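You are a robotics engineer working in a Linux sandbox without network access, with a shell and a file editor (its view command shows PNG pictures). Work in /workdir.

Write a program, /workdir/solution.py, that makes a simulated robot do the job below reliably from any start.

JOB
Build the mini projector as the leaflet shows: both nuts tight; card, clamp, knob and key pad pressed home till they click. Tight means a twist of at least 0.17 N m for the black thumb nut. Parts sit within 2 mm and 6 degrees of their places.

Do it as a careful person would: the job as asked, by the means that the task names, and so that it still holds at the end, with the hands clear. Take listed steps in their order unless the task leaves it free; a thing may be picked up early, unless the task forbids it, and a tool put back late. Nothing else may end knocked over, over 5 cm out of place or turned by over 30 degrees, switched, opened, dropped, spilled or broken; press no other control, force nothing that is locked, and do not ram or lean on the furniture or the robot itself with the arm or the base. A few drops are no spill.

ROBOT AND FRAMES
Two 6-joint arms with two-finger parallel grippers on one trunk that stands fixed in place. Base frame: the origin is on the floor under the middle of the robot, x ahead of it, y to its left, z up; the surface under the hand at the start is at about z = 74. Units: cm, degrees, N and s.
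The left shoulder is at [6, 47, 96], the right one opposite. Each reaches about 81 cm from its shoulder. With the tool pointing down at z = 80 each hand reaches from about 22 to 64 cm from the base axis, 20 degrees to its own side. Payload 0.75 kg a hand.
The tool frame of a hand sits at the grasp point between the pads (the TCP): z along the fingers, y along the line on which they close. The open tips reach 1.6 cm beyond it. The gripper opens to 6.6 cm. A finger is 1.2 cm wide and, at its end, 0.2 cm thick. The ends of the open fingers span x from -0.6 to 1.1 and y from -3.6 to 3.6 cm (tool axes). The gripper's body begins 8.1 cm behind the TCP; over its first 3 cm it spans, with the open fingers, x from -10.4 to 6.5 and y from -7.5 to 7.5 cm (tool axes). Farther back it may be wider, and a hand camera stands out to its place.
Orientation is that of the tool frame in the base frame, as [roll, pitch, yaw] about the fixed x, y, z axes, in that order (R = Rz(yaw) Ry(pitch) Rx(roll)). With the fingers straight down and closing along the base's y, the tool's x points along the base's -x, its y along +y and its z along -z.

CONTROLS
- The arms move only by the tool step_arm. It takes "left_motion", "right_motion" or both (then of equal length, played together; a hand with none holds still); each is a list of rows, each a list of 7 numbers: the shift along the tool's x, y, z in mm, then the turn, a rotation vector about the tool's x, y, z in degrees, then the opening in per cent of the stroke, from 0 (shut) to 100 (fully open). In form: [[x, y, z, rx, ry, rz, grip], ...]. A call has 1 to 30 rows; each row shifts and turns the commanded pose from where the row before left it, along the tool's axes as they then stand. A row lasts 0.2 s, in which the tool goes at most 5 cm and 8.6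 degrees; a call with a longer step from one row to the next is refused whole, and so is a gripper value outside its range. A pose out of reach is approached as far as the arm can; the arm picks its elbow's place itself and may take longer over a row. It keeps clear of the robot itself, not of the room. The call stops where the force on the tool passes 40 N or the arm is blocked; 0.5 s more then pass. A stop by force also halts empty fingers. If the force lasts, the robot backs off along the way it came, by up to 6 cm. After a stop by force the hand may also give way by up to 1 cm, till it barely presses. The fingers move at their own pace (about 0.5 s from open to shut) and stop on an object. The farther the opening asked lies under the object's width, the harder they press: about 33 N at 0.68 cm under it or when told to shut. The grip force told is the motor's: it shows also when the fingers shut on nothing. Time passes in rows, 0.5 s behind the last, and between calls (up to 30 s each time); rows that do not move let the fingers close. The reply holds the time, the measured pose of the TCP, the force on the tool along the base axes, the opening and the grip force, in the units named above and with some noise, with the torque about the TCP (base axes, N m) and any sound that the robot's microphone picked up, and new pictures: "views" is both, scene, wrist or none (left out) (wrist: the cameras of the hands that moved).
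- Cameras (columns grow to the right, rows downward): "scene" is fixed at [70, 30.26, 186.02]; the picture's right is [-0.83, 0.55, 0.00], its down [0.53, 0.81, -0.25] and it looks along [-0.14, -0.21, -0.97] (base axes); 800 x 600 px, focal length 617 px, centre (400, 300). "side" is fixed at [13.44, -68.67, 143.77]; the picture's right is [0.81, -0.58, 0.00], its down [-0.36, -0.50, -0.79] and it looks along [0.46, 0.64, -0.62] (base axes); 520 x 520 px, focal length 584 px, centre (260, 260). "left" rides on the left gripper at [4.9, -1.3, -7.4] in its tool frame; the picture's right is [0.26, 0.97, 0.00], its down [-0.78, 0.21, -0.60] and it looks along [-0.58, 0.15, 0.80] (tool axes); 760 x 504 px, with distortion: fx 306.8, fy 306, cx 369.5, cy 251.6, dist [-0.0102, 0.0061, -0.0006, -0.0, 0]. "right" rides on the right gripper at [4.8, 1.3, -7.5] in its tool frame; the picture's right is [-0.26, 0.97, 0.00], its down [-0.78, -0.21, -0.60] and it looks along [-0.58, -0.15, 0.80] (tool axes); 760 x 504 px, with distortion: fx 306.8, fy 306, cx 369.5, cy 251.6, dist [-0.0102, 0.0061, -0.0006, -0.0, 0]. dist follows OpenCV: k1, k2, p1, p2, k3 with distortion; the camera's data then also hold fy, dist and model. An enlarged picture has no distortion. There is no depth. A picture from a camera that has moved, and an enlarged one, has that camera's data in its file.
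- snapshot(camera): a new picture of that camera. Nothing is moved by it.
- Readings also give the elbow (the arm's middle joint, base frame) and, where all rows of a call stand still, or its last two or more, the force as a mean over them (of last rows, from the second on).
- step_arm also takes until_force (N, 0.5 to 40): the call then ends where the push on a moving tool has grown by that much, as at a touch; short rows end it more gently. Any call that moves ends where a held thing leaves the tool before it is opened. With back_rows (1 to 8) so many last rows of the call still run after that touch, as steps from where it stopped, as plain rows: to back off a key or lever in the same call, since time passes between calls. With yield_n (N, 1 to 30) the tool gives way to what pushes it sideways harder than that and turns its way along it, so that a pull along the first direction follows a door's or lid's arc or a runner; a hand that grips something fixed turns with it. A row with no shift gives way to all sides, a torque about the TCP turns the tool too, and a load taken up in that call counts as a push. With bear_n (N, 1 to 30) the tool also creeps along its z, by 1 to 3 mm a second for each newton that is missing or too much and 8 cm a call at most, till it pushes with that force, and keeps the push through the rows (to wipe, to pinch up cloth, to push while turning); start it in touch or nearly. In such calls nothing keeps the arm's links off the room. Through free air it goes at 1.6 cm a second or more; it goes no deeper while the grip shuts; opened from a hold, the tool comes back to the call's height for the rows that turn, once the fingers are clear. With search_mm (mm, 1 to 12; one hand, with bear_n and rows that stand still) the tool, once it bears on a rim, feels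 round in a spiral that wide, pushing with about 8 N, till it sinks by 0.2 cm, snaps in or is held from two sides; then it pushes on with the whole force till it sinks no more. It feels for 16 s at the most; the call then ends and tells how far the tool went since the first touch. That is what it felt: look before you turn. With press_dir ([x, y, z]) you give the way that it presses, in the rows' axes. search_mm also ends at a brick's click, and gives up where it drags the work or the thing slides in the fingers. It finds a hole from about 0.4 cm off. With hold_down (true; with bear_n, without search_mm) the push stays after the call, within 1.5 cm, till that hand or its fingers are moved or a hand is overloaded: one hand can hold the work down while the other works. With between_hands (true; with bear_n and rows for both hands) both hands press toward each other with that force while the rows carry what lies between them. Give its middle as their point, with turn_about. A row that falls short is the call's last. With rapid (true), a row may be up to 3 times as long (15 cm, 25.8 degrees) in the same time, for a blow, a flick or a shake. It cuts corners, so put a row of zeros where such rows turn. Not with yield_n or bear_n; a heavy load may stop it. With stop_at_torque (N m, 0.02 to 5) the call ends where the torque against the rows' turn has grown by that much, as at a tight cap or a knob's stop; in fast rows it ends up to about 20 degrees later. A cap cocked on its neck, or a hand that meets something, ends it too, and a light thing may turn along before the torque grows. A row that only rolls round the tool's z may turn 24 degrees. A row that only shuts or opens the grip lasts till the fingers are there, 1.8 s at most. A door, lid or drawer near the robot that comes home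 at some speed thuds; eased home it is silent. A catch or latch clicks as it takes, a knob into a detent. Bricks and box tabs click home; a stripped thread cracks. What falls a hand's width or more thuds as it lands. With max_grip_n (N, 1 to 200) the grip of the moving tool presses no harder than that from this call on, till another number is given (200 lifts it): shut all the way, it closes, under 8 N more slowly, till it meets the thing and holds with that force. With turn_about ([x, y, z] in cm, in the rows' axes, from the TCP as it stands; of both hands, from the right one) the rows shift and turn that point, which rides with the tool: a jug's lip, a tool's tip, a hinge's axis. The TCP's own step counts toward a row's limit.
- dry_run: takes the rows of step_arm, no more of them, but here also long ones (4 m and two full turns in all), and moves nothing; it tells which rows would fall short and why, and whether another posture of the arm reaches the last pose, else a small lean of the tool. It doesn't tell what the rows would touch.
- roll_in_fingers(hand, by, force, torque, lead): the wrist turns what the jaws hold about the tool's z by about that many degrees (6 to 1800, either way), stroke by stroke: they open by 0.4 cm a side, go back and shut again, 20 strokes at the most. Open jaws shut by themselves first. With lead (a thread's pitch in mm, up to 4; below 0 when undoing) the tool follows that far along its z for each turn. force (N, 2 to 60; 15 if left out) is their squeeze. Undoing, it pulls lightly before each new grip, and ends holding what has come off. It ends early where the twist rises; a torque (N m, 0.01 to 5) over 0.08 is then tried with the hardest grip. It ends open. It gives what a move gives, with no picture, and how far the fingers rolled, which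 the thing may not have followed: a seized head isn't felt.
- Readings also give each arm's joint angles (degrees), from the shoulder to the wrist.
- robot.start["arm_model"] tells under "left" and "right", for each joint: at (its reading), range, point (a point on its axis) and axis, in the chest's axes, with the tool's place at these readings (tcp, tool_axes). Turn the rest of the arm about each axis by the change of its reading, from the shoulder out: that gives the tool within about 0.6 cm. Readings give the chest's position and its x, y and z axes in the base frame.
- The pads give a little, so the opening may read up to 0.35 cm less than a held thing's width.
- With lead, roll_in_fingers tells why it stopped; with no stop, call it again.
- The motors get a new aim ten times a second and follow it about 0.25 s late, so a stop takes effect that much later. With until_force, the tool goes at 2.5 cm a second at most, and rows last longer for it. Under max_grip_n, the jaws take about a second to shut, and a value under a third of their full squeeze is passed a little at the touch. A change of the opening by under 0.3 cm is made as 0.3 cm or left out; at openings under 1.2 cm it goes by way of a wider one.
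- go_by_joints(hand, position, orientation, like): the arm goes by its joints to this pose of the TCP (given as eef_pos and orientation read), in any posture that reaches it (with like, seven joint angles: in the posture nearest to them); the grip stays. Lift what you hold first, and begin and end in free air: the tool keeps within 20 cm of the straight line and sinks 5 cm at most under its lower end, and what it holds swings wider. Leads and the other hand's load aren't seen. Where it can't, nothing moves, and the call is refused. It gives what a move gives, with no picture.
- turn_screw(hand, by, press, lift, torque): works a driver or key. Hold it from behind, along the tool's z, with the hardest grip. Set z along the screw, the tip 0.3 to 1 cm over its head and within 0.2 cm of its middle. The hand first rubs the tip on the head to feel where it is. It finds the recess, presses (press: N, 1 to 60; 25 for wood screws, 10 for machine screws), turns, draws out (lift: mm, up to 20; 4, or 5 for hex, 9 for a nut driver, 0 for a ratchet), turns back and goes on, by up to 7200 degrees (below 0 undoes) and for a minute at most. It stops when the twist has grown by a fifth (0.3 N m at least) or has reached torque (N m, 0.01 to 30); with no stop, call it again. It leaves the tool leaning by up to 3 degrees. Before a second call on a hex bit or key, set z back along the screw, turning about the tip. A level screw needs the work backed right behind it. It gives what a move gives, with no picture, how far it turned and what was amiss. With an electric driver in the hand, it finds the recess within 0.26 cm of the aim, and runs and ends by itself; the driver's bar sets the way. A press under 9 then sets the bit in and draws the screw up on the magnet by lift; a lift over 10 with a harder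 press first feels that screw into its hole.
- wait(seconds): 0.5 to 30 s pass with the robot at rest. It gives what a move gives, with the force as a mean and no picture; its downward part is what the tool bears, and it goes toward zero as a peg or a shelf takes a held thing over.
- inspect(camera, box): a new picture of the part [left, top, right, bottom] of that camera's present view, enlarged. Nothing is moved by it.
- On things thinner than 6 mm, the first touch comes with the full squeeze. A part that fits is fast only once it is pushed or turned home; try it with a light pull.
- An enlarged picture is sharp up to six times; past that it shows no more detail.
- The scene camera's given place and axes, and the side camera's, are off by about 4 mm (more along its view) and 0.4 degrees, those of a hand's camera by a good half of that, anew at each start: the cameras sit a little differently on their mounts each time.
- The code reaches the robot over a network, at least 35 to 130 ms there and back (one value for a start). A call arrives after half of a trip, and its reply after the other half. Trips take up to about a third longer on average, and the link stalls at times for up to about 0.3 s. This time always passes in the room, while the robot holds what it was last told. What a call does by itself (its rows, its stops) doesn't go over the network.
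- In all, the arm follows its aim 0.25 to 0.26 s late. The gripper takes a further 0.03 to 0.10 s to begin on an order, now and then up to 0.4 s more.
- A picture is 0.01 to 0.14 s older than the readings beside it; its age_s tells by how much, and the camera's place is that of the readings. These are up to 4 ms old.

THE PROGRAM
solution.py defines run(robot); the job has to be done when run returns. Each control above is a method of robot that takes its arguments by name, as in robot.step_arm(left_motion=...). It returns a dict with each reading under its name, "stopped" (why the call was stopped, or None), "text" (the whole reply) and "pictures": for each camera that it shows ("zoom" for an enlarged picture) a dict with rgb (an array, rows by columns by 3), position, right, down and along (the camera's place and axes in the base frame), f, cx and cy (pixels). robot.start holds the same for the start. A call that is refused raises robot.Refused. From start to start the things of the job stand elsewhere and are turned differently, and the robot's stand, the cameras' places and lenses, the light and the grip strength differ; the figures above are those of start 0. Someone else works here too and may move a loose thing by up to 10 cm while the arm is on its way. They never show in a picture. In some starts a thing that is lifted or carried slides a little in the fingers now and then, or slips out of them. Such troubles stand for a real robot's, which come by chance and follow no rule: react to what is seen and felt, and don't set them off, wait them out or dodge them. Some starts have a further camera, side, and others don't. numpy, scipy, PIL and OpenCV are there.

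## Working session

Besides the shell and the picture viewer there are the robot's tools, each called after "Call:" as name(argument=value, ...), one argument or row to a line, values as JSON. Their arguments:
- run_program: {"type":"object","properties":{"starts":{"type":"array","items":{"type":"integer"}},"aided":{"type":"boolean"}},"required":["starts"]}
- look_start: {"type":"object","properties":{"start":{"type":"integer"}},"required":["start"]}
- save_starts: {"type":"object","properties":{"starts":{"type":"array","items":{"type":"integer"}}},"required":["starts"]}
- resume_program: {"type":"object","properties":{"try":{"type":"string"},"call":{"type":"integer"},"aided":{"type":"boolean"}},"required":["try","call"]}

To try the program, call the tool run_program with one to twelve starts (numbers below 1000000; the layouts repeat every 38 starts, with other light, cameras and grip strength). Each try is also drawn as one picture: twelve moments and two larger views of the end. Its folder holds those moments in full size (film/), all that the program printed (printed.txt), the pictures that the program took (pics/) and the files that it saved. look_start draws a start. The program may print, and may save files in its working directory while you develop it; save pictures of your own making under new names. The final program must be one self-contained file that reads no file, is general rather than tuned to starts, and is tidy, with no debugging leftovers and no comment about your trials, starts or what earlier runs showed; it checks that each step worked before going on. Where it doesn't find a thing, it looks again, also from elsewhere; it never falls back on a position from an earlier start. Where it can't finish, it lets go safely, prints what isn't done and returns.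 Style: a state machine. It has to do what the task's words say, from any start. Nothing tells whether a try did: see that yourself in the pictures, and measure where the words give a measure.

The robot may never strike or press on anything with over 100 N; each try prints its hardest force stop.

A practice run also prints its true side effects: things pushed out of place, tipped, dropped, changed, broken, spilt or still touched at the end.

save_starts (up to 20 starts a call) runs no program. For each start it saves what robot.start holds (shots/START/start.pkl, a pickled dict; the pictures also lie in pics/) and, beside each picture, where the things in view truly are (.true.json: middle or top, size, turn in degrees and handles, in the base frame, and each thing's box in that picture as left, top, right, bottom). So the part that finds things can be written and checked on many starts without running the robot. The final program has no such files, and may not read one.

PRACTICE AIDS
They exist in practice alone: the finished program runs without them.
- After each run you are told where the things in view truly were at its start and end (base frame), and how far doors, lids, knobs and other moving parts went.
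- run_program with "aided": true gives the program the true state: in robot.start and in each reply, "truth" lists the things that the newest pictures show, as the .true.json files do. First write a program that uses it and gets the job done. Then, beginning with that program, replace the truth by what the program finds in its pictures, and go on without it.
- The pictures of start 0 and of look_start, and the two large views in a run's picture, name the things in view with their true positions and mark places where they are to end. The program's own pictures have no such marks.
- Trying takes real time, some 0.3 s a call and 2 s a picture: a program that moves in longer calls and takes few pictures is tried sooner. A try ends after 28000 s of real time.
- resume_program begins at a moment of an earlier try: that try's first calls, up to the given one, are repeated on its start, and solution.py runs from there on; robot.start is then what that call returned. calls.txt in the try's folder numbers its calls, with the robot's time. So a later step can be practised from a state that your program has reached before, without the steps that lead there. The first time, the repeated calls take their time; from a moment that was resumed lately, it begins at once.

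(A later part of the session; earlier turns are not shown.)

```bash
cd /workdir && cat src/80_job.py
```

```text
# ---------------------------------------------------------------- the job, as a state machine

IN_HAND = np.diag(np.square([0.12, 0.04, 0.12, 1.2 * DEG, 2.5 * DEG, 1.2 * DEG]))
SET_FREE, NUDGED = spread(0.12, 0.12, 2, 2), spread(0.07, 0.003, 0.02, 0.4)
ELBOW_ROOM = Shape([box(13, 10, (0, 7), GREY, True)], 5)
ROCKING = ((2.5, 0.12), (4.5, 0.22), (7.0, 0.32))
CATCH = {None: 0.0, "click": 0.2, "screw": 0.55}
STROKE, TIGHT = 160.0, 0.17
CHASSIS_WEIGHT, SHOULDER_LIMIT = 6.0, 16.2
VIEWPOINTS = ((-50, 20, 0.3), (50, 20, 0.3), (0, 24, 0.85), (120, 24, 0.85), (-120, 24, 0.85), (-70, 24, 0.85), (70, 24, 0.85), (0, 30, 0.3))
MOST_TROUBLES = 40


class Job:
    """Each state is a method that returns the next one."""

    def __init__(self, robot):
        self.robot, self.world = robot, World(robot)
        self.planner, self.arms = Planner(self.world), self.world.arms
        self.chassis, self.bench = self.world.named("chassis"), None
        self.steps, self.troubles, self.fumbles = list(LEAFLET_STEPS), 0, 0
        self.arm = self.thing = self.leg = self.step = self.host = self.turned = None

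    def run(self):
        state = self.survey
        while state:
            note("state", self, state.__name__)
            try:
                state = state()
            except (Trouble, self.robot.Refused) as trouble:
                print("%s: %s" % (state.__name__, trouble))
                self.troubles += 1
                state = self.recover if self.troubles < MOST_TROUBLES + 5 else None
        print("not done: " + ", ".join(step.name for step in self.steps) if self.steps else "the projector is built")

    @property
    def holding(self):
        return self.thing is not None and self.thing.held

    @property
    def seating(self):
        return bool(self.step and self.leg and self.leg.final)

    @property
    def clicked(self):
        return self.seating and self.step.finish == "click" and self.arm.heard.rfind("snap") > self.arm.heard.rfind("pop")

    # -- moving about

    def carried(self, arm):
        return [thing for thing in self.world.things if thing.parent is arm.tool]

    def travel(self, arm, pose):
        """Goes by the joints between two high poses, drawing the hand in and up as far as it takes to pass everything."""
        if arm.adrift:
            arm.jump(arm.pose)
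        start, end = inverse(arm.hand, arm.pose), inverse(arm.hand, pose)
        if np.isnan([start, end]).any():
            raise Trouble("a pose is out of reach")
        load = self.carried(arm)
        parts = [(shape, inv(arm.pose) @ T) for shape, T in arm.hand_items()] + [(thing.shape, thing.local) for thing in load]
        obstacles, tucked = self.world.obstacles(*load), np.array([0, -5, 92, 0, 93, 0])

        def pose_at(t, tuck):
            q = start + t * (end - start)
            return forward(arm.hand, q + tuck * math.sin(math.pi * t) ** 0.7 * (tucked - q) * (0, 1, 1, 1, 1, 0))

        best = (-np.inf, 0)
        for tuck in (0, 0.15, 0.35, 0.65, 1):
            poses = [pose_at(t, tuck) for t in np.linspace(0, 1, 21)]
            distance, angle = np.sum([gap(*pair) for pair in zip(poses, poses[1:])], axis=0)
            tests = np.linspace(0, 1, 3 + int(distance / 2 + angle / 20))[1:-1]
            room = min(clearance(shape, pose_at(t, tuck) @ T, obstacles, 0.8) for t in tests for shape, T in parts)
            best = max(best, (room, -tuck, max(distance / 3.5, angle / 7)))
            if room >= 0.8 or distance < 3:
                break
        count = 1 + int(1.3 * best[2])
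        eased = np.linspace(0, 1, count + 1)[1:]
        arm.glide([pose_at(min(1.0, 0.35 * t + 0.65 * t * t * (3 - 2 * t)), -best[1]) for t in eased] + [pose])

    def corners(self, arm):
        return np.vstack([apply(arm.pose, HAND_CORNERS)] + [apply(thing.pose, thing.shape.vertices) for thing in self.carried(arm)])

    def headroom(self, arm):
        """How far the hand, with what it holds, has to rise before it can travel."""
        return TRAVEL_HEIGHT - self.corners(arm)[:, 2].min()

    def rise(self, arm):
        """Brings the hand out from under the ledge and up to where it can travel, drawing it in if it is at full stretch."""
        headroom, (x, _, z) = self.headroom(arm), self.corners(arm).T
        if headroom > 0.5:
            out = shift((LEDGE_FRONT + LEDGE_GUARD - x[z < LEDGE_TOP]).max(initial=0)) @ arm.pose
            first, tops = raised(out, min(1.8, headroom)), [drawn_in(arm.hand, raised(out, headroom), distance) for distance in range(9)]
            top = next((top for top in tops if np.isfinite(strain(arm.hand, top))), first)
            arm.glide(line(arm.pose, first, 0.8) + line(first, top))

    def park(self, arm):
        if not arm.parked:
            pose = tool_down(14, -72 * MIRROR[arm.hand], 106, -70 * MIRROR[arm.hand])
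            if arm.aim is None:
                arm.jump(pose)
            else:
                self.rise(arm)
                self.travel(arm, pose)
            arm.parked = True

    def take_over(self, hand):
        """Makes this hand the working one; the other gets out of its way."""
        for arm in self.arms.values():
            if arm.hand != hand:
                self.park(arm)
        self.arm = self.arms[hand]
        self.rise(self.arm)

    def viewpoint(self, arm, point, distance, swing, slope):
        """A pose from which the hand's camera sees a place past the ledge, or None. The line of sight has this slope
        to the fingers, and is turned by swing from facing away from the shoulder."""
        bearing = math.atan2(*(point - SHOULDER[arm.hand])[1::-1]) / DEG
        for lean, back in ((0, 0), (15, 0), (30, 0), (0, 15), (0, 30), (0, 45)):
            pose = turn(1, back) @ turn(2, bearing) @ turn(1, -lean) @ turn(2, swing) @ turn(1, 180)
            sight = pose[:3, :3] @ unit([-slope, 0, 1])
            pose[:3, 3] = point - distance * sight - pose[:3, :3] @ arm.mount[:3, 3]
            if (point[0] + (LEDGE_TOP - point[2]) * sight[0] / sight[2] > LEDGE_FRONT + 3 and strain(arm.hand, pose) < 2.5
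                    and all(clearance(shape, pose, self.world.obstacles(), 2.5) > 2 for shape in (PALM, jaws(FULL_OPENING)))):
                return pose
        return None

    def peer(self, arm, point, distance, swing, slope=0.3):
        """Brings a hand's camera to see a place; False if it cannot get there."""
        pose = self.viewpoint(arm, point, distance, swing, slope)
        if pose is not None:
            if not self.carried(arm):
                arm.grip = FULL_OPENING
            self.travel(arm, pose)
        return pose is not None

    def look(self, thing, slacks, least=0.27):
        """Measures a thing, after the thing it sits in. Returns the picture, and which of them is not there."""
        view = self.world.view(self.arm.hand, thing.centre, thing.shape.radius + 2)
        host_seen = not thing.host or self.world.measure(view, thing.host, slacks)
        if thing.host and host_seen and self.world.measure(view, thing, SNUG, 0.22) or self.world.measure(view, thing, slacks, least):
            return view, None
        return view, thing if host_seen else thing.host

    def audit(self):
        moved = self.world.audit()
        if moved:
            raise Trouble("the %s has been moved" % moved[0].name)

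    # -- finding things

    def calibrate(self):
        """A hand looks at a large thing from several sides, which shows the errors of its joints and camera."""
        arm = self.arm
        large = [t for t in self.world.things if t.known and t.kind.large and t.name != "leaflet" and not t.parent]
        target = min(large, key=lambda t: np.linalg.norm(t.centre - SHOULDER[arm.hand]) - 15 * (t is self.chassis), default=None)
        for swing, distance in ((-70, 27), (0, 29), (70, 24)) if target else ():
            if self.peer(arm, target.centre, distance, swing):
                view = self.world.view(arm.hand)
                self.world.measure_fingers(view, arm)
                for thing in sorted(large, key=lambda t: t is not target):
                    if view.inside(view.project(thing.centre), 40) and np.linalg.norm(thing.centre - target.centre) < 30:
                        self.world.measure(view, thing, WIDE, 0.35)
        arm.calibrated = True
        return self.choose

    def survey(self):
        """Both arms stand aside and the scene camera looks the table over."""
        for arm in self.arms.values():
            self.park(arm)
        self.seek("scene")
        for thing in self.world.things:
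            thing.sought = False
        return self.sweep if self.needed() else self.choose

    def seek(self, eye):
        self.world.discover(eye)
        for thing in self.needed():
            if thing.lost and not thing.found:
                self.world.rummage(eye, thing)

    def needed(self):
        """The things still to be worked with whose place is not known."""
        names = {step.name for step in self.steps} | {self.chassis.name}
        return [thing for thing in self.world.things if (thing.name in names or thing.sought) and not thing.known and not thing.seated]

    def sweep(self):
        """The hands look for what the scene camera could not see."""
        for x, y in ((21, 14), (21, -14), (21, 38), (21, -36), (49, 25), (49, -25), (66, 18), (66, -18), (64, 50), (62, -42)):
            self.take_over("left" if y > 0 else "right")
            if not self.arm.calibrated:
                self.calibrate()
            if self.peer(self.arm, np.array([x, y, TABLE]), 32, math.copysign(min(70, 4 * (55 - abs(y))), y) * (x < 30)):
                self.seek(self.arm.hand)
            if not self.needed():
                return self.choose
        self.world.phantoms = []
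        for thing in self.needed():
            if not thing.found:
                self.world.forget(thing)
        raise Trouble("cannot find the " + ", ".join(thing.name for thing in self.needed()))

    def examine(self):
        """Looks at a part from close by and from several sides, till one of the ways in which it may lie stands out."""
        thing, looks, rivals = self.thing, [], [(1.0, Fit(self.thing.pose, spread(0.2, 0.2, 4, 5)))]
        self.take_over(min(HANDS, key=lambda hand: np.linalg.norm(thing.centre - SHOULDER[hand])))
        if not self.arm.calibrated:
            return self.calibrate
        for swing, distance, slope in VIEWPOINTS:
            unclear = len(looks) < 2 or len(looks) < 5 and len(rivals) > 1 and rivals[1][0] > 0.76 * rivals[0][0]
            if unclear and self.peer(self.arm, thing.centre, distance + 6 * thing.kind.large, swing, slope):
                look = self.world.glimpse(self.close_view(), thing)
                if in_sight(*look, thing.shape, thing.pose):
                    looks.append(look)
                    rivals = self.world.reconsider(looks, thing, rivals)
        if not rivals or thing.lost and not looks:
            self.lose(thing)
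        thing.doubtful = False
        return self.choose

    def lose(self, thing):
        """Gives up the place where a thing was believed to be, and looks round it."""
        self.world.phantoms += [] if thing.kind.large else [(thing.name, thing.centre[:2])]
        self.world.forget(thing)
        self.world.discover(self.arm.hand)
        raise Trouble("the %s is not where it was" % thing.name)

    # -- deciding

    def choose(self):
        """Picks the next errand: clearing the bench, setting the chassis there, or the leaflet's next step."""
        if not self.steps or self.troubles >= MOST_TROUBLES:
            return self.let_go if self.holding else self.finish
        if self.needed():
            return self.survey
        if self.turned is not None:
            self.take_over(self.leg.hand)
            return self.screw
        doubtful = [thing for thing in self.world.things if thing.doubtful and thing.known]
        if doubtful and not self.holding:
            self.thing, self.leg = doubtful[0], None
            return self.examine
        legs = self.carry_on() if self.holding else self.prepare() or self.next_step()
        if not legs:
            if self.holding:
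                return self.let_go
            self.thing.doubtful, self.leg = True, None
            raise Trouble("no way to take the " + self.thing.name)
        self.leg = legs[0]
        note("plan", self, legs)
        self.take_over(self.leg.hand)
        self.arm.heard = ""
        return self.carry if self.holding else self.approach if self.arm.calibrated else self.calibrate

    def prepare(self):
        """The legs of the next carry that sets up the work place, if there is one."""
        self.step = self.host = None
        if len(self.steps) < len(LEAFLET_STEPS):
            return []
        if self.bench is None:
            self.bench = self.planner.bench(self.chassis)
        hits = self.planner.in_the_way(self.bench[None])
        moving = gap(self.chassis.pose, self.bench)[0] > 3 or gap(self.chassis.pose, self.bench)[1] > 12
        self.world.reserved = [(ELBOW_ROOM, self.bench)]
        for self.thing, hit in zip(self.planner.loose_parts(), hits[:, 0]):
            if self.thing.moves < 2 and (hit and moving or self.planner.shut_in(self.thing, self.chassis, self.bench)):
                legs = self.planner.aside(self.thing)[1]
                if legs:
                    return legs
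        self.thing, self.world.reserved = self.chassis, []
        if moving and not hits.any() and self.chassis.moves < 2:
            return self.planner.to_table(self.chassis, self.bench[None], np.zeros(1))[1]
        return []

    def next_step(self):
        self.step, self.world.reserved = self.steps[0], []
        self.host = self.world.named(self.step.host)
        (_, legs), self.thing = min(((self.planner.to_seat(thing, self.step, self.host), thing) for thing in self.world.things
                                     if thing.name == self.step.name and not thing.seated), key=lambda plan: plan[0][0])
        return legs or self.make_room(self.thing)

    def make_room(self, wanted):
        """The legs that take away a loose part that keeps the hand from the wanted one, if there is one."""
        for thing, place in self.planner.blockers(wanted):
            self.world.reserved = [(ELBOW_ROOM, shift(*place))]
            legs = self.planner.aside(thing)[1]
            if legs:
                self.thing, self.step = thing, None
                return legs
        return []

    def carry_on(self):
        """The legs for a thing that is already in the hand: on to its goal, or else down on the table."""
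        legs = []
        if self.step and self.fumbles < 2:
            legs = self.planner.to_seat(self.thing, self.step, self.host)[1]
        elif self.thing is self.chassis:
            legs = self.planner.to_table(self.chassis, self.bench[None], np.zeros(1))[1]
        if not legs and self.fumbles < 4:
            self.step, legs = None, self.planner.aside(self.thing)[1]
< truncated lines 303-387 >
...se_view()
        self.check_hold(view, lead)
        if self.seating and host_in_view:
            self.sight_work(view)

    def sight_work(self, view):
        if not self.world.measure(view, self.chassis, NARROW):
            self.world.forget(self.chassis)
            raise Trouble("the %s is not where it was" % self.chassis.name)
        if self.host is not self.chassis:
            self.world.measure(view, self.host, SNUG)

    def carry(self):
        """Brings the part over its goal. If it has slid in the fingers, the plan is made anew."""
        arm, thing = self.arm, self.thing
        pose = raised(self.goal(), lift_for(thing.shape, self.leg.goal))
        beside = [shift(*side * pose[:2, 1]) @ pose for side in (13, -13)] if self.seating and thing.kind.large else [pose]
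        self.travel(arm, min(beside, key=lambda T: strain(arm.hand, T) + gap(T, arm.pose)[0] / 30))
        self.sight()
        if not self.seating:
            self.audit()
        distance, angle = gap(inv(squared(thing.local, thing.grip)), self.leg.grip.pose)
        if (distance > 0.45 or angle > 8) and self.fumbles < 3:
            self.fumbles += 0.5
            return self.choose
        if len(beside) > 1:
            arm.glide(line(arm.pose, raised(self.goal(), lift_for(thing.shape, self.leg.goal))))
        return self.insert if self.seating else self.set_down

    def height(self):
        """How far the held part's foot is above its place."""
        return -self.arm.miss(self.goal(), self.thing.local[:3, 3])[2]

    def way_down(self, gate):
        """Poses that bring the held part squarely over a gate and down toward it."""
        arm = self.arm
        above = raised(gate, max(arm.pose[2, 3] - gate[2, 3], 2 * RUN_IN))
        return line(arm.pose, above) + line(above, raised(gate, 2 * RUN_IN))

    def set_down(self):
        arm, goal = self.arm, self.goal()
        arm.line_up(goal, self.way_down(goal), 0.0)
        arm.creep(goal, 0.3, 0.5)
        arm.creep(goal, -0.3)
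        return self.release

    def insert(self):
        """Lowers the part into its seat. If it cannot be rocked in, it is lifted and aimed anew."""
        arm, depth, large = self.arm, self.step.depth, self.thing.kind.large
        for attempt in range(4):
            mouth = 5.6 if large and not attempt else depth
            gate = raised(self.goal(), mouth)
            arm.line_up(gate, self.way_down(gate), 0.5 if large else 1.0)
            self.sight(not large, 1.18 if attempt % 2 else 1.45)
            gate = raised(self.goal(), mouth)
            for height, gain in ((2.2, 0.5), (1.2, 0.4), (0.75, 0.5), (0.35, 0.4), (-0.5, 0.0)):
                if height + depth - mouth < arm.height - 0.3:
                    arm.creep(gate, height + depth - mouth, gain)
            note("descend", self, self.height(), depth, arm.miss(self.goal(), self.thing.local[:3, 3]))
            if self.height() < depth - 0.35 and self.step.finish != "screw":
                arm.creep(gate, -mouth - (0.25 if self.step.finish or large else 0.1))
            if self.work_in():
                return self.press if self.step.finish == "click" else self.release
        raise Trouble("the %s does not enter its seat" % self.thing.name)

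    def rock_down(self, levels):
        """Rocks the part toward the bottom of its guides, more firmly while it sticks."""
        arm, catch, levels = self.arm, CATCH[self.step.finish], list(levels)
        for _ in range(3 * len(levels)):
            if not levels or self.clicked or self.height() < max(catch + 0.12, 0.22):
                break
            before, (force, size) = self.height(), levels[0]
            arm.rock(raised(self.goal(), max(catch, before - 0.3)), force, size if before > self.step.depth - 0.4 else min(size, 0.15))
            note("rock", self, len(ROCKING) - len(levels), before)
            if self.height() > before - 0.15:
                levels.pop(0)

    def work_in(self):
        """True once the part is well inside its guides. A picture tells whether it has only slid up in the fingers."""
        self.rock_down(ROCKING)
        if not self.clicked:
            before, height = self.thing.local, self.height()
            self.world.measure(self.close_view(), self.thing, NARROW, lead=1.6)
            if gap(before, self.thing.local)[1] > 9:
                raise Trouble("the %s has turned in the fingers" % self.thing.name)
            if self.height() > height + 0.12:
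                self.rock_down(ROCKING[:2])
        return self.clicked or self.height() < self.step.depth - (0.2 if self.step.finish else 0.4)

    def press(self):
        """Pushes the part home through the grip, harder and harder until it clicks."""
        arm = self.arm
        pose = raised(arm.pose, -max(0.0, min(self.height(), 0.25)))
        for force in (10, 15, 20):
            note("press", self, force, self.height())
            if self.clicked:
                break
            arm.send([arm.leaning(pose, force)] * 2)
        note("press", self, 0, self.height())
        return self.release

    def release(self):
        arm, thing = self.arm, self.thing
        if self.seating:
            arm.send([arm.leaning(arm.pose, 0)])
            thing.attach(self.host, thing.pose, SET_FREE)
            self.chassis.loosen(NUDGED)
        else:
            held_at = thing.pose
            self.world.lay(thing, held_at)
            thing.fade(0.0, spread(0.4, 0.02, 0.1, 3))
            thing.moves += 1
            thing.doubtful = gap(held_at, thing.pose)[1] > 8 or thing.kind.rest_near(held_at)[0] >= thing.kind.usual
        if self.seating and self.step.finish == "screw":
            self.turned = 0.0
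            return self.screw
        self.withdraw(self.leg.grip.span + (0.5 if self.seating else 1.0))
        if self.seating and self.step.finish == "click" and not self.clicked:
            return self.push_home
        return self.verify if self.seating else self.choose

    def withdraw(self, opening):
        """Opens the fingers and draws them off, going on past the stop that tells of the thing leaving them."""
        arm = self.arm
        arm.set_grip(opening)
        top = raised(arm.pose, max(5.0, self.headroom(arm)), way_out(arm.pose))
        try:
            arm.glide(line(arm.pose, top, 1.5))
        except Trouble:
            arm.glide(line(arm.pose, top, 1.5))

    def round_nut(self):
        """The tool pose with the fingers round the nut on its stud, and the wrist at the start of a stroke."""
        pose = shift(*apply(self.host.pose, self.step.seat[:3, 3])) @ turn(0, 180) @ shift(z=-TIP - 0.55)
        return pose @ turn(2, -STROKE - MIRROR[self.arm.hand] * self.arm.angles(pose)[5]) @ shift(-0.1)

    def return_to_nut(self):
        """Comes back from above, once the nut shows on its stud."""
        arm, thing = self.arm, self.thing
        self.travel(arm, raised(self.round_nut(), 7))
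        gone = self.look(thing, WIDE)[1]
        if gone:
            self.world.forget(gone)
        if gone is thing or not gone and np.linalg.norm((thing.local - self.step.seat)[:2, 3]) > 0.35:
            self.turned = None
        if gone or self.turned is None:
            raise Trouble("the nut does not show on its stud")
        arm.glide(line(arm.pose, self.round_nut(), 1.0))

    def regrip(self):
        """Opens the fingers, winds the wrist back, looks where the stud is now and takes the nut anew."""
        arm = self.arm
        arm.set_grip(3.8)
        if arm.miss(self.round_nut())[2] < -2:
            self.return_to_nut()
        else:
            arm.play(arm.roll_rows(-STROKE - arm.roll, 24))
        before = self.round_nut()
        self.chassis.loosen(NUDGED * 9)
        self.sight_work(self.close_view())
        pose = self.round_nut()
        if gap(before, pose)[0] > 0.8:
            return False
        arm.glide([pose] * 2)
        for _ in range(3):
            if np.linalg.norm(arm.miss(pose)) > 0.13:
                arm.settle(pose)
        arm.set_grip(0)
        return self.leg.grip.width - 0.45 < arm.opening < self.leg.grip.width + 0.25

    def screw(self):
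        """Runs the nut down stroke by stroke till the twist stops the wrist, then makes sure of that twist."""
        arm, limit = self.arm, TIGHT + 0.05
        for _ in range(14):
            if not self.regrip():
                break
            stopped = arm.play(arm.roll_rows(2 * STROKE, 24 if self.turned < 1400 else 11), stop_at_torque=limit)
            self.turned += arm.roll + STROKE
            note("stroke", self, self.turned, stopped)
            if not self.fingers_full() or stopped and "torque" not in stopped:
                break
            for _ in range(4 if stopped or arm.twist > TIGHT else 0):
                arm.play(arm.roll_rows(2.5, 1.25) + arm.rows_to([arm.aim] * 2))
                note("stroke", self, self.turned, "")
                if arm.twist > limit + 0.03:
                    self.withdraw(3.8)
                    return self.verify
            if stopped and self.turned > 1800:
                limit = max(TIGHT, limit - 0.02)
        self.world.forget(self.chassis)
        self.withdraw(3.8)
        raise Trouble("the nut is not tight yet")

    def push_home(self):
        """Presses on the part's top with the shut fingertips until it clicks."""
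        arm, thing = self.arm, self.thing
        for _ in range(2):
            if self.look(thing, NARROW)[1] or gap(thing.local, self.seat())[0] > 1.2:
                break
            top = apply(thing.pose, (0, 0, thing.shape.high[2]))
            bearing = math.atan2(*(top - SHOULDER[arm.hand])[1::-1]) / DEG
            pose = min((shift(*top) @ turn(2, bearing) @ turn(1, -lean) @ turn(2, heading(thing.pose) + half - bearing) @ turn(1, 180)
                        @ shift(-TIP_MIDDLE, 0, -TIP) for lean in (0, 10, 20) for half in (0, 180)), key=lambda T: strain(arm.hand, T))
            arm.grip = 0.0
            self.travel(arm, raised(pose, 5))
            arm.line_up(pose, self.way_down(pose))
            arm.creep(pose, 0.4, 0.5)
            arm.creep(pose, -0.2)
            for force in (14, 20, 25, 29, 33, 37, 41):
                stopped = arm.play(arm.rows_to([arm.leaning(pose, force)] * 2))
                note("press", self, force, -arm.miss(pose)[2])
                if stopped or self.clicked:
                    break
            arm.send([arm.leaning(arm.pose, 0)])
            arm.glide(line(arm.pose, raised(pose, 5), 1.5))
            arm.set_grip(3.0)
            if self.clicked:
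                break
        return self.verify

    def seat(self):
        """The part's place in its host's frame, turned as the part is."""
        return min((self.step.seat @ twin for twin in self.thing.kind.twins), key=lambda T: gap(T, self.thing.local)[1])

    def shows_seated(self):
        """Looks at the seat, from other sides too if a picture does not tell. Two pictures that agree on another
        pose, or one that is very clear about it, put the part there."""
        thing, seat, merits, strays = self.thing, self.seat(), [], []
        for swing in (None, 60, -60, 0):
            if swing is None or self.peer(self.arm, apply(self.host.pose @ seat, thing.shape.centre), 22, swing):
                view = self.close_view()
                self.world.measure(view, self.chassis, SNUG if thing.kind.large else NARROW)
                snug, loose = self.world.sits(view, thing, self.host.pose @ seat)
                if snug > max(0.25, loose.merit - 0.07) and not strays or (self.turned or 0) > 1400:
                    return True
                merits.append((snug, loose.merit))
                stray = inv(self.host.pose) @ loose.pose
                sunk = apply(stray, thing.shape.centre)[2] < apply(seat, thing.shape.centre)[2] - 0.12
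                if loose.merit > max(0.27, snug + 0.04) and not sunk and not thing.kind.alike(stray, seat, 0.17):
                    if any(thing.kind.alike(stray, other, 0.2) for _, other in strays):
                        break
                    strays.append((loose.merit, stray))
                elif snug > max(0.25, 0.6 * loose.merit):
                    return True
        else:
            snug, loose = np.mean(merits, 0)
            if snug > max(0.22, 0.62 * loose):
                return True
        if strays:
            thing.attach(self.host, self.host.pose @ max(strays, key=lambda pair: pair[0])[1], spread(0.2, 0.2, 3, 3))
        else:
            self.world.forget(thing)
        return False

    def verify(self):
        """A step is done when the part has clicked or, if it has no catch, shows in its seat."""
        thing, seat = self.thing, self.seat()
        if not self.clicked and not self.shows_seated():
            raise Trouble("the %s does not sit in its place" % thing.name)
        if self.step.finish == "click" and not self.clicked:
            raise Trouble("the %s has not clicked" % thing.name)
        thing.attach(self.host, self.host.pose @ seat, spread(0.025, 0.01, 0.2, 0.3))
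        thing.seated, self.turned, self.arm.heard = True, None, ""
        note("seated", self)
        if self.steps.pop(0).name == "cover":
            self.world.close_up(self.chassis)
        return self.choose

    # -- when something went wrong

    def recover(self):
        """Gets the hand clear. What it still holds, it keeps."""
        arm, thing = self.arm, self.thing
        if arm is None:
            return self.choose
        arm.set_grip(arm.grip)
        if self.clicked:
            return self.release
        if self.holding and not self.fingers_full():
            self.world.forget(thing)
        if self.carried(arm):
            self.fumbles += 1
        else:
            arm.set_grip(max(arm.grip, arm.opening + 0.6), max_grip_n=200)
        if self.leg and thing:
            thing.shunned.append((self.leg.hand, self.leg.grip.pose))
        self.rise(arm)
        return self.choose

    def let_go(self):
        """Lowers what is held till it touches a free part of the table, and opens the fingers."""
        thing = self.thing
        self.take_over(thing.parent.parent.hand)
        arm = self.arm
        spots = np.array([(x, y) for x in range(24, 60, 3) for y in range(-36, 46, 3)], float)
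        poses = np.array([shift(*spot - thing.centre[:2]) @ arm.pose for spot in spots])
        room = np.minimum(self.world.room(spots, thing) - thing.shape.radius, 4)
        self.travel(arm, poses[np.argmax(room - strain(arm.hand, poses))])
        low = raised(arm.pose, self.headroom(arm) - (TRAVEL_HEIGHT - TABLE) - 0.3)
        arm.play(arm.rows_to(arm.aims_along([arm.angles(pose) for pose in line(arm.pose, low, 1.0)])), until_force=12)
        self.world.forget(thing)
        arm.set_grip(arm.opening + 1.0)
        self.rise(arm)
        return self.choose

    def finish(self):
        for arm in self.arms.values():
            self.park(arm)


def run(robot):
    Job(robot).run()
```

```bash
cd /workdir && cat src/60_sight.py
```

```text
# ---------------------------------------------------------------- what is where

ON_TABLE = spread(3.0, 0.02, 0.1, 20)
TUMBLED = spread(3.0, 0.3, 5, 20)
IN_HOLDER = spread(0.05, 0.02, 0.8, 0.8)
SNUG, NARROW, WIDE = ((0.05, 0.5),), ((0.05, 0.5), (0.5, 6)), ((0.15, 1.5), (0.9, 12))


def model_error(ray, radius):
    """The covariance that blur and small faults of a model leave in a pose, for a thing of this size at this ray."""
    blur = 0.008 + 0.0006 * np.linalg.norm(ray)
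    cov = np.diag(np.square([blur] * 3 + [0.08 * DEG + blur / radius] * 3))
    cov[:3, :3] += np.outer(ray, ray) * (blur / radius) ** 2
    cov[3:, 3:] += (np.eye(3) - np.outer(unit(ray), unit(ray))) * (1.5 * blur / radius) ** 2
    return cov


class Thing(Frame):
    def __init__(self, belief, name):
        super().__init__(belief, None, np.eye(4), np.zeros((6, 6)))
        self.become(name)
        self.found = self.seated = self.sought = self.doubtful = self.lost = False
        self.grip, self.moves, self.shunned, self.sheen, self.least = None, 0, [], 0.0, 1.0

    def become(self, name):
        self.name, self.kind, self.shape = name, KINDS[name], KINDS[name].shape

    @property
    def host(self):
        return self.parent if isinstance(self.parent, Thing) else None

    @property
    def held(self):
        return self.parent is not None and not self.host

    @property
    def known(self):
        return self.found and (not self.host or self.host.known)

    @property
    def centre(self):
        return apply(self.pose, self.shape.centre)


class World:
    """The things on the table, and the looks that find them and keep the arms' calibration."""

    def __init__(self, robot):
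        self.robot, self.belief = robot, Belief()
        self.arms = {hand: Arm(robot, self.belief, hand) for hand in HANDS}
        self.cameras = {hand: arm.camera for hand, arm in self.arms.items()}
        self.cameras["scene"] = Frame(self.belief, None, camera_pose(robot.start["pictures"]["scene"]), spread(0.4, 0.8, 0.4, 0.4))
        self.things = [Thing(self.belief, name) for name in list(KINDS) + list(PAIRS) if name != "projector"]
        self.table, self.reserved, self.phantoms = np.zeros((0, 2), np.float32), [], []
        for holder in self.things:
            for name, site in holder.kind.sites:
                thing = next(t for t in self.missing() if t.name == name)
                thing.attach(holder, site, IN_HOLDER)
                thing.found = True

    def named(self, name):
        return next(thing for thing in self.things if thing.name == name)

    def missing(self):
        return [thing for thing in self.things if not thing.found]

    def riders(self, frame):
        return [thing for thing in self.things if thing.found and thing.rides_on(frame)]

    def load(self, thing):
        """What rides on a thing, as (shape, pose in the thing's frame)."""
        return [(rider.shape, inv(thing.pose) @ rider.pose) for rider in self.riders(thing)]

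    def forget(self, thing):
        thing.attach(None, thing.pose, TUMBLED)
        thing.found, thing.seated, thing.sought, thing.least = False, False, True, 1.0
        thing.lost = thing.doubtful = bool(thing.kind.pinches) and thing.name != "chassis"

    def close_up(self, chassis):
        """Once the cover is on, the chassis and all that it holds count as one thing."""
        self.things = [thing for thing in self.things if not thing.rides_on(chassis)]
        chassis.become("projector")

    def obstacles(self, *without):
        left_out = [thing for frame in without for thing in [frame] + self.riders(frame)]
        return [(PLATFORM, np.eye(4))] + [(t.shape, t.pose) for t in self.things if t.known and t not in left_out]

    def occluders(self, view, *without):
        items = self.obstacles(*without)
        for arm in self.arms.values():
            items += arm.hand_items() + ([] if arm.camera is view.camera else arm.link_items())
        return items

    def room(self, points, *without):
        """How far places on the table (... x 2) are from every thing and from the table's edge."""
        points = np.concatenate([points, np.zeros(points.shape[:-1] + (1,))], -1)
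        sides = ConvexHull(self.table).equations
        room = -(points[..., :2] @ sides[:, :2].T + sides[:, 2]).max(-1) - 1
        for shape, pose in self.obstacles(*without) + self.reserved:
            points[..., 2] = apply(pose, shape.centre)[2]
            outside = np.abs(apply(inv(pose), points) - shape.centre) - (shape.high - shape.centre)
            room = np.minimum(room, np.linalg.norm(np.maximum(outside, 0), axis=-1))
        return room

    def view(self, eye, centre=None, radius=0.0):
        """A new picture from a camera, enlarged round a place if one is given."""
        picture, camera = self.robot.start["pictures"][eye], self.cameras[eye]
        size = np.array(picture["rgb"].shape[1::-1])
        low, span = np.zeros(2), size
        if centre is not None:
            whole = View(picture, camera)
            span = size * np.clip(2 * max(radius, 5.6) * whole.scale_at(centre) / size[1], 1 / 6, 1)
            low = np.clip(whole.project(centre) - span / 2, 0, size - span)
        corners = [int(round(v)) for v in (*low, *(low + span))]
        reply = self.robot.inspect(camera=eye, box=corners)
        for arm in self.arms.values():
            arm.heard += reply["text"]
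        return View(reply["pictures"]["zoom"], camera)

    # -- measuring known things

    def lever(self, camera, frame, shape):
        """How the error terms move a shape, about its centre, as the camera sees it."""
        return adjoint(shift(*-apply(frame.pose, shape.centre))) @ (frame.sway() - camera.sway())

    def doubt(self, camera, frame, shape):
        H = self.lever(camera, frame, shape)
        return H @ self.belief.cov @ H.T

    def absorb(self, camera, frame, shape, found):
        """Feeds what a fit adds to its prior into the filter. A thing that has clearly moved is loosened first."""
        posterior = np.linalg.inv(found.cov)
        noise = np.linalg.inv(posterior - 0.999 * np.linalg.inv(found.prior))
        seen = offset(shape, frame.pose, found.start) + noise @ posterior @ offset(shape, found.start, found.pose)
        noise = noise + model_error(apply(frame.pose, shape.centre) - camera.pose[:3, 3], shape.radius)
        if isinstance(frame, Thing) and seen @ np.linalg.solve(self.doubt(camera, frame, shape) + noise, seen) > 30:
            frame.loosen(spread(0.5, 0.5, 5, 5) if frame.parent else spread(0.5, 0.01, 0.05, 5))
        self.belief.update(self.lever(camera, frame, shape), seen, noise)

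    def measure(self, view, thing, slacks, least=0.27, lead=1.18):
        """Fits a known thing in a view, allowing in turn for each slack (cm, degrees). A slacker fit is believed
        only if it is better by this lead. True if the thing was seen."""
        others, riders, tried, least = self.occluders(view, thing), self.load(thing), [], min(least, thing.least)
        for move, spin in slacks:
            free = spread(move, move, spin, spin) if thing.parent else spread(move, 0.05, 0.3, spin)
            if thing.held:
                pivot = adjoint(shift(*-thing.centre) @ thing.parent.pose @ shift(*PINCH))
                free = pivot @ np.diag(np.square([move, move / 3, move, spin * DEG / 3, spin * DEG, spin * DEG / 3])) @ pivot.T
            prior = 1.5 * self.doubt(view.camera, thing, thing.shape) + free
            tried.append(fit(view, thing.shape, thing.pose, prior, others, riders))
            if tried[-1].merit > least + 0.15:
                break
        found = max(tried, key=lambda f: f.merit / lead ** min(tried.index(f), 1.3))
        note("measure", thing, view, found)
        if found.merit > least:
            self.absorb(view.camera, thing, thing.shape, found)
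        return found.merit > least

    def turned_round(self, view, thing):
        """Whether a lopsided thing on the table fits the view better the other way round."""
        others, prior = self.occluders(view, thing), spread(0.25, 0.05, 0.5, 3)
        flipped = shift(*thing.centre) @ turn(2, 180) @ shift(*-thing.centre) @ thing.pose
        as_is, other = (fit(view, thing.shape, pose, prior, others) for pose in (thing.pose, flipped))
        if other.merit > as_is.merit + 0.03:
            self.enter(thing, view.camera, other)
        return other.merit > as_is.merit + 0.03

    def sits(self, view, thing, seat):
        """How well a view shows a thing in its seat, and the best fit that is free to leave the seat."""
        others, riders = self.occluders(view, thing), self.load(thing)
        doubt = 1.5 * self.doubt(view.camera, thing.host, thing.host.shape)
        lever = adjoint(shift(*thing.host.centre - apply(seat, thing.shape.centre)))
        snug, loose = (fit(view, thing.shape, seat, lever @ doubt @ lever.T + free, others, riders)
                       for free in (spread(0.04, 0.03, 0.8, 0.8), spread(0.3, 0.5, 8, 8)))
        note("verify", thing, view, snug, loose, offset(thing.shape, seat, loose.pose))
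        return snug.merit, loose

    def audit(self):
        """Checks with the scene camera that no cloth shows where a thing should be. Returns the things that have moved."""
        view, moved = self.view("scene"), []
        cloth = np.linalg.norm(view.departure[..., 1:], axis=2) < 0.12
        hidden = silhouette(view, [item for arm in self.arms.values() for item in arm.hand_items() + arm.link_items()], 3)
        for thing in self.things:
            if thing.found and not thing.parent and thing.name != "leaflet":
                body = cv2.erode(silhouette(view, [(thing.shape, thing.pose)]).astype(np.uint8), np.ones((5, 5), np.uint8)) > 0
                shown = cloth[body & ~hidden]
                if len(shown) > 0.5 * body.sum() and shown.sum() > 8 + (thing.sheen + 0.06) * len(shown):
                    note("audit", thing, shown.sum(), len(shown))
                    before = thing.pose
                    if not self.measure(self.view("scene", thing.centre, thing.shape.radius + 2), thing, WIDE):
                        self.forget(thing)
                    if thing.found and gap(before, thing.pose)[0] < 0.8:
                        thing.sheen = min(shown.mean(), 0.6)
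                    else:
                        moved.append(thing)
        return moved

    def measure_fingers(self, view, arm):
        """The fingers in the hand's own picture show how its camera is mounted."""
        shape = jaws(round(arm.opening, 2))
        prior = 1.5 * self.doubt(view.camera, arm.tool, shape) + spread(0.02, 0.02, 0.1, 0.1)
        found = fit(view, shape, arm.pose, prior)
        note("fingers", arm, view, found)
        if found.merit > 0.4:
            self.absorb(view.camera, arm.tool, shape, found)

    # -- finding missing things

    def free_pixels(self, view):
        """Where the view shows the table, or its strip in the ledge's shade, with nothing known before it."""
        corners = np.vstack([self.table, self.table[self.table[:, 0] < LEDGE_FRONT + 3.5] - (3.5, 0)])
        slab = Shape([Solid([(x, y, z) for x, y in corners for z in (TABLE, TABLE + 0.1)], CLOTH, True)], 20)
        grid = pixel_grid((0, 0), view.size // 4 + 1) * 4
        places = view.on_plane(grid.reshape(-1, 2), TABLE)
        sides = slab.planes[np.abs(slab.planes[:, 2]) < 0.5]
        on_table = ((places @ sides[:, :3].T + sides[:, 3]).max(1) < -1).reshape(grid.shape[:2])
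        on_table = np.kron(on_table, np.ones((4, 4), bool))[:view.size[1], :view.size[0]]
        margin = int(0.35 * view.scale_at(view.on_plane(view.size / 2, TABLE)) + 0.5)
        return on_table & ~silhouette(view, self.occluders(view), margin)

    def blobs(self, view, least):
        """Unexplained patches of at least this area (square cm), as (pixel, radius in cm)."""
        marked = (np.linalg.norm(view.departure[..., 1:], axis=2) > 0.19) & self.free_pixels(view)
        marked = cv2.morphologyEx(marked.astype(np.uint8), cv2.MORPH_OPEN, np.ones((3, 3), np.uint8))
        _, _, stats, middles = cv2.connectedComponentsWithStats(marked)
        found = []
        for (_, _, width, height, area), uv in zip(stats[1:], middles[1:]):
            scale = view.scale_at(view.on_plane(uv, TABLE))
            if area > least * scale ** 2:
                found.append((uv, math.hypot(width, height) / 2 / scale))
        return found

    def guesses(self, view, direction, radius, names):
        """What the blob in this direction may be, as (merit, name, fit, contents)."""
        def ground(z):
            return view.on_plane(view.project(direction), z)

        large = KINDS[names[0]].large
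        small = view.shrunk(min(1.0, (2.0 if large else 5.5) / view.scale_at(ground(TABLE))))
        matcher, drawn = Matcher(small, self.free_pixels(small)), []
        reach = int((0.4 * radius + 0.7) * small.scale_at(ground(TABLE)))
        for name in names:
            kind, contents = KINDS[name], self.load(self.named(name))
            for rest, load in itertools.product(kind.rests[:kind.usual], [contents, []] if name == "cradle" and contents else [contents]):
                span = 360 // sum(np.allclose((rest @ twin)[2, :3], rest[2, :3]) for twin in kind.twins)
                for yaw in range(-20, 21, 5) if name == "leaflet" else range(0, span, 15):
                    pose = turn(2, yaw) @ rest
                    centre = apply(pose, kind.shape.centre)
                    pose = shift(*ground(centre[2]) - centre) @ pose
                    drawn.append((*matcher.slide([(kind.shape, np.eye(4))] + load, pose, reach), name, load))
        drawn.sort(key=lambda entry: -entry[0])
        chosen, others = [], self.occluders(view)
        for gain, pose, name, load in drawn:
            alike = [T for _, T, n, _ in chosen if n == name]
            fresh = all(gap(T, pose @ twin)[1] > 35 for T in alike for twin in KINDS[name].twins)
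            if gain > 0.6 * drawn[0][0] > 0 and len(chosen) < 6 and len(alike) < max(3, 6 // len(names)) and fresh:
                chosen.append((gain / drawn[0][0], pose, name, load))
        results = []
        for share, pose, name, load in chosen:
            shape = KINDS[name].shape
            pose = matcher.slide([(shape, np.eye(4))] + load, pose, reach // 2)[1]
            centre = apply(pose, shape.centre)
            H = adjoint(shift(*-centre)) @ view.camera.sway()
            errors, ray = np.sqrt(np.diag(H @ self.belief.cov @ H.T)), np.r_[centre - view.pose[:3, 3], 0, 0, 0]
            prior = spread(*[0.5 if large else 0.2] * 2, 0.5 + errors[3:5].max() / DEG, 6)
            found = fit(view, shape, pose, prior + np.outer(ray, ray) * (errors[2] / ray[2]) ** 2, others, load, 2)
            colours = likeness(view, shape, found.pose, others + [(s, found.pose @ T) for s, T in load])
            note("guess", name, view, found, share, colours)
            results.append((found.merit * (0.5 + 0.5 * share) * (0.6 + 0.4 * colours), name, found, load))
        return results

    def lay(self, thing, pose):
        """Notes that a thing lies on the table, in the rest nearest to this pose."""
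        level, usual = thing.kind.levelled(pose), thing.kind.rest_near(pose)[0] < thing.kind.usual
        level = raised(level, TABLE - apply(level, thing.shape.vertices)[:, 2].min())
        thing.attach(None, level, ON_TABLE if usual and thing.name != "leaflet" else TUMBLED)
        thing.found, thing.sheen = True, 0.0

    def enter(self, thing, camera, found):
        self.lay(thing, found.pose)
        self.absorb(camera, thing, thing.shape, found)

    def credible(self, view, thing, pose):
        """A part has to lie over the cloth within reach, not behind the leaflet, and not where the scene camera
        has taken something else for it."""
        centre, leaflet = apply(pose, thing.shape.centre), self.named("leaflet")
        cloth = cv2.convexHull(np.vstack([self.table, view.table]).astype(np.float32))
        depth, side, _ = apply(inv(leaflet.pose), centre)
        mistaken = any(name == thing.name and np.linalg.norm(centre[:2] - place) < 1.5 for name, place in self.phantoms)
        return (cv2.pointPolygonTest(cloth, centre[:2].tolist(), True) > -0.5 and not (leaflet.found and depth > 1 and abs(side) < 25)
                and min(np.linalg.norm((centre - shoulder)[:2]) for shoulder in SHOULDER.values()) < 82
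                and not (mistaken and np.linalg.norm(view.pose[:3, 3] - centre) > 60))

    def discover(self, eye):
        """Looks for the missing things among what a camera shows on the table."""
        view = self.view(eye)
        if eye == "scene" and not len(self.table):
            self.table = view.table
        for least, wanted in ((150, lambda t: t.name == "leaflet"), (40, lambda t: t.kind.large),
                              (1.2, lambda t: not t.kind.large), (1.2, lambda t: not t.kind.large)):
            names = list(dict.fromkeys(t.name for t in self.missing() if wanted(t)))
            guesses = []
            for uv, radius in self.blobs(view, least) if names else []:
                place = view.on_plane(uv, TABLE + 1.5)
                if least > 100:
                    guesses += self.guesses(view, place, radius, names)
                elif radius < 9 or least > 10:
                    guesses += self.guesses(self.view(eye, place, radius + 4), place, radius, names)
            for merit, name, found, contents in sorted(guesses, key=lambda guess: -guess[0]):
                thing = next((t for t in self.missing() if t.name == name), None)
                if (thing and merit > 0.2 and (thing.kind.large or self.credible(view, thing, found.pose))
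                        and clearance(thing.shape, found.pose, self.obstacles()[1:]) > -0.3):
                    note("enter", name, view, found, merit)
                    self.enter(thing, view.camera, found)
                    for absent in [] if contents else self.riders(thing):
                        self.forget(absent)

    # -- finding parts that have fallen

    def glimpse(self, view, thing):
        """A frozen view and what it shows besides this thing, once the other things in it have been measured."""
        for other in self.things:
            if other.found and not other.parent and other is not thing and other.name != "leaflet":
                if view.inside(view.project(apply(other.pose, other.shape.wire))).mean() > (0.25 if other.kind.large else 0.9):
                    self.measure(view, other, NARROW)
        return view.frozen(), self.occluders(view, thing)

    def put(self, thing, found):
        """Notes that a fallen part lies as this fit has it: flat on the table, or else on what props it up."""
        pose = max((found.pose @ guise for guise in thing.kind.guises), key=lambda T: T[2, 2])
        if gap(thing.kind.levelled(pose), pose)[1] < 8 and apply(pose, thing.shape.vertices)[:, 2].min() < TABLE + 0.35:
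            self.lay(thing, pose)
            thing.fade(0.0, spread(0.2, 0.05, 1, 3))
        else:
            props = [(clearance(thing.shape, pose, [(t.shape, t.pose)] + [(s, t.pose @ T) for s, T in self.load(t)]), k)
                     for k, t in enumerate(self.things) if t.found and not t.parent and t is not thing and (t.kind.large or t.kind.sites)]
            room, k = min(props, default=(1.0, 0))
            thing.attach(self.things[k] if room < 0.6 else None, pose, spread(0.15, 0.15, 3, 3))
        thing.found, thing.least = True, max(0.14, 0.7 * found.merit)

    def rummage(self, eye, thing):
        """Looks for a fallen part where it last was, at every odd patch on the cloth, and on the holders and large things."""
        whole, best = self.view(eye), (0.13, None)
        places = [(whole.on_plane(uv, TABLE + 1), radius + 2) for uv, radius in self.blobs(whole, 0.8) if radius < 6 + thing.shape.radius]
        places += [(t.centre, t.shape.radius + 1) for t in self.things if t.found and t.name != "leaflet" and (t.kind.large or t.kind.sites)]
        places.sort(key=lambda entry: np.linalg.norm(entry[0] - thing.centre) - entry[1])
        for place, reach in [(np.r_[thing.centre[:2], TABLE + 2], 7)] + places[:12]:
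            if best[0] < 0.3 and whole.inside(whole.project(place)) and apply(inv(whole.pose), place)[2] > 10:
                view, others = self.glimpse(self.view(eye, place, reach + thing.shape.radius), thing)
                rated = [pair for pair in suspects(view, thing.kind, others, place, reach) if self.credible(view, thing, pair[1].pose)]
                note("rivals", thing, view, rated)
                best = max([best] + rated, key=lambda pair: pair[0])
        if best[1]:
            self.put(thing, best[1])

    def reconsider(self, looks, thing, rivals):
        """Rates in all looks the ways in which a part may lie, as (rating, fit): the earlier rivals and those that
        the last look suggests. The best is believed."""
        view, others = looks[-1]
        rivals = rivals[:5] + suspects(view, thing.kind, others, thing.centre, 4.5)[:4]
        rivals = distinct(thing.kind, [cross_check(looks, thing.shape, found) for _, found in rivals])
        rivals = [pair for pair in rivals if pair[0] > 0.13 and self.credible(view, thing, pair[1].pose)]
        note("rivals", thing, view, rivals)
        if rivals:
            self.put(thing, rivals[0][1])
        return rivals
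```

```bash
cd /workdir && sed -n 300,392p src/80_job.py; grep -n "LENS_SEAT\|^def step\|LEAFLET_STEPS" -A3 src/30_parts.py | head -80
```

```text
            legs = self.planner.to_table(self.chassis, self.bench[None], np.zeros(1))[1]
        if not legs and self.fumbles < 4:
            self.step, legs = None, self.planner.aside(self.thing)[1]
        return legs

    # -- taking

    def approach(self):
        """Goes to where the camera sees the part from close by, and checks that the plan still holds."""
        arm, thing, grip = self.arm, self.thing, self.leg.grip
        arm.grip = min(FULL_OPENING, grip.span + 0.1 + self.leg.spare)
        pose = thing.pose @ grip.pose @ shift(z=-7.5)
        pose = raised(pose, max(0.0, TRAVEL_HEIGHT - apply(pose, HAND_CORNERS)[:, 2].min()))
        if strain(arm.hand, pose) > 20 or clearance(PALM, pose, self.world.obstacles()) < 0.8:
            pose = raised(thing.pose @ grip.pose, lift_for(thing.shape, thing.pose))
        self.travel(arm, pose)
        before = thing.pose
        view, gone = self.look(thing, WIDE)
        if gone:
            self.lose(gone)
        self.audit()
        distance, angle = gap(before, thing.pose)
        flipped = thing.kind.lopsided and not thing.parent and self.world.turned_round(view, thing)
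        return self.choose if flipped or distance > 2 or angle > 10 else self.grasp

    def grasp(self):
        """Looks once more from just above the part, sinks round it and shuts the fingers."""
        arm, thing, grip = self.arm, self.thing, self.leg.grip
        pose = thing.pose @ grip.pose
        up = way_out(pose)
        clear = ((apply(thing.pose, thing.shape.vertices) - apply(pose, PINCH)) @ up).max()
        gate = raised(pose, clear, up)
        above = raised(gate, max(2 * RUN_IN, min(lift_for(thing.shape, thing.pose) - clear, arm.pose[2, 3] - gate[2, 3])), up)
        arm.line_up(gate, line(arm.pose, above) * (gap(arm.pose, above)[0] > 1.5) + line(above, raised(gate, 2 * RUN_IN, up)), up=up)
        if self.look(thing, NARROW, 0.21)[1] or gap(pose, thing.pose @ grip.pose)[0] > 0.6:
            raise Trouble("the %s has moved" % thing.name)
        pose = thing.pose @ grip.pose
        arm.creep(raised(pose, clear, up), 0.4, 0.5)
        arm.creep(raised(pose, clear, up), -clear, 0.3, until_force=15)
        for _ in range(3):
            if np.linalg.norm(arm.miss(pose)[:2]) > 0.25 or not -0.12 < arm.miss(pose)[2] < 0.25:
                arm.settle(pose)
        if np.linalg.norm(arm.miss(pose)) > 0.45:
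            raise Trouble("the fingers do not get down to the " + thing.name)
        arm.set_grip(grip.width - 0.9, max_grip_n=200)
        note("grip", self)
        if not max(grip.width - 0.45, 0.15) < arm.opening < grip.span + 0.25:
            raise Trouble("the fingers did not close on the " + thing.name)
        turned = np.clip((grip.span - arm.opening - 0.1) / (grip.span - grip.width), 0, 1) if grip.span > grip.width else 1.0
        thing.attach(arm.tool, arm.pose @ squared(inv(arm.pose) @ thing.pose, grip, turned), IN_HAND * (9 if grip.span > grip.width else 1))
        thing.grip, thing.least, self.fumbles = grip, 1.0, 0
        return self.lift

    def lift(self):
        """Lifts the part. Where the chassis is too far out for the shoulder, it is first slid in."""
        arm, thing = self.arm, self.thing
        excess = arm.shoulder_torque(CHASSIS_WEIGHT) - SHOULDER_LIMIT
        if thing is self.chassis and excess > 0:
            arm.glide(line(arm.pose, drawn_in(arm.hand, raised(arm.pose, 0.3), 1.0 + 5 * excess), 0.6))
        self.rise(arm)
        if self.leg.grip.span > self.leg.grip.width or thing.kind.large:
            self.check_hold(self.world.view(arm.hand, thing.centre, thing.shape.radius + 2))
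        return self.carry

    def fingers_full(self):
        return self.arm.opening > max(self.thing.grip.width - 0.55, 0.12)

    def check_hold(self, view, lead=1.18):
        if not self.fingers_full():
            raise Trouble("the %s has left the fingers" % self.thing.name)
        if not self.world.measure(view, self.thing, NARROW + ((0.8, 30),), 0.2, lead):
            raise Trouble("the %s does not show in the fingers" % self.thing.name)

    # -- placing

    def goal(self):
        """The tool pose that would put the held part in its place."""
        goal = self.leg.goal
        if self.seating:
            goal = min((self.host.pose @ self.step.seat @ twin for twin in self.thing.kind.twins), key=lambda T: gap(T, goal)[1])
        return goal @ inv(self.thing.local)

    def close_view(self):
        return self.world.view(self.arm.hand, self.thing.centre, 12 if self.thing.kind.large else 6.5)

    def sight(self, host_in_view=True, lead=1.18):
        """One picture for both the held part and the place it goes to."""
        view = self.close_view()
        self.check_hold(view, lead)
        if self.seating and host_in_view:
            self.sight_work(view)

    def sight_work(self, view):
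10:LID, LENS_SEAT = 4.5, (5.8, -4.69, 1.63)
11-LEDGE_FRONT, LEDGE_UNDERSIDE, LEDGE_TOP = 18.2, 78.3, 84.3
12-TIP, TIP_MIDDLE, FULL_OPENING = 1.6, 0.36, 6.6
13-PINCH = np.array([TIP_MIDDLE, 0.0, TIP - 0.15])
--
125:        solid.moved(shift(*LENS_SEAT)) for solid in lens() if solid.points[:, 1].min() + LENS_SEAT[1] < -6.3]
126-
127-
128-def nut():
--
299:def step(name, x, y, z, depth, finish=None, yaw=0, host="chassis"):
300-    """A part's seat in its host's frame, and how far it slides down its guides."""
301-    return Step(name, host, shift(x, y, z) @ turn(2, yaw), depth, finish)
302-
--
304:LEAFLET_STEPS = (
305-    step("board", -2.9, -3.5, 1.3, 0.8),
306-    step("speaker", 1.3, -3.5, FLOOR, 0.7),
307-    step("card", -0.4, 1.1, 0.19, 0.72, "click", host="board"),
--
316:    step("lens", *LENS_SEAT, 1.3),
317-    step("clamp", 5.8, -2.1, FLOOR, 0.9, "click"),
318-    step("cover", 0, 0, RIM, 1.2),
319-    step("nut", *POSTS[0], RIM + LID, 1.0, "screw", host="projector"),
```

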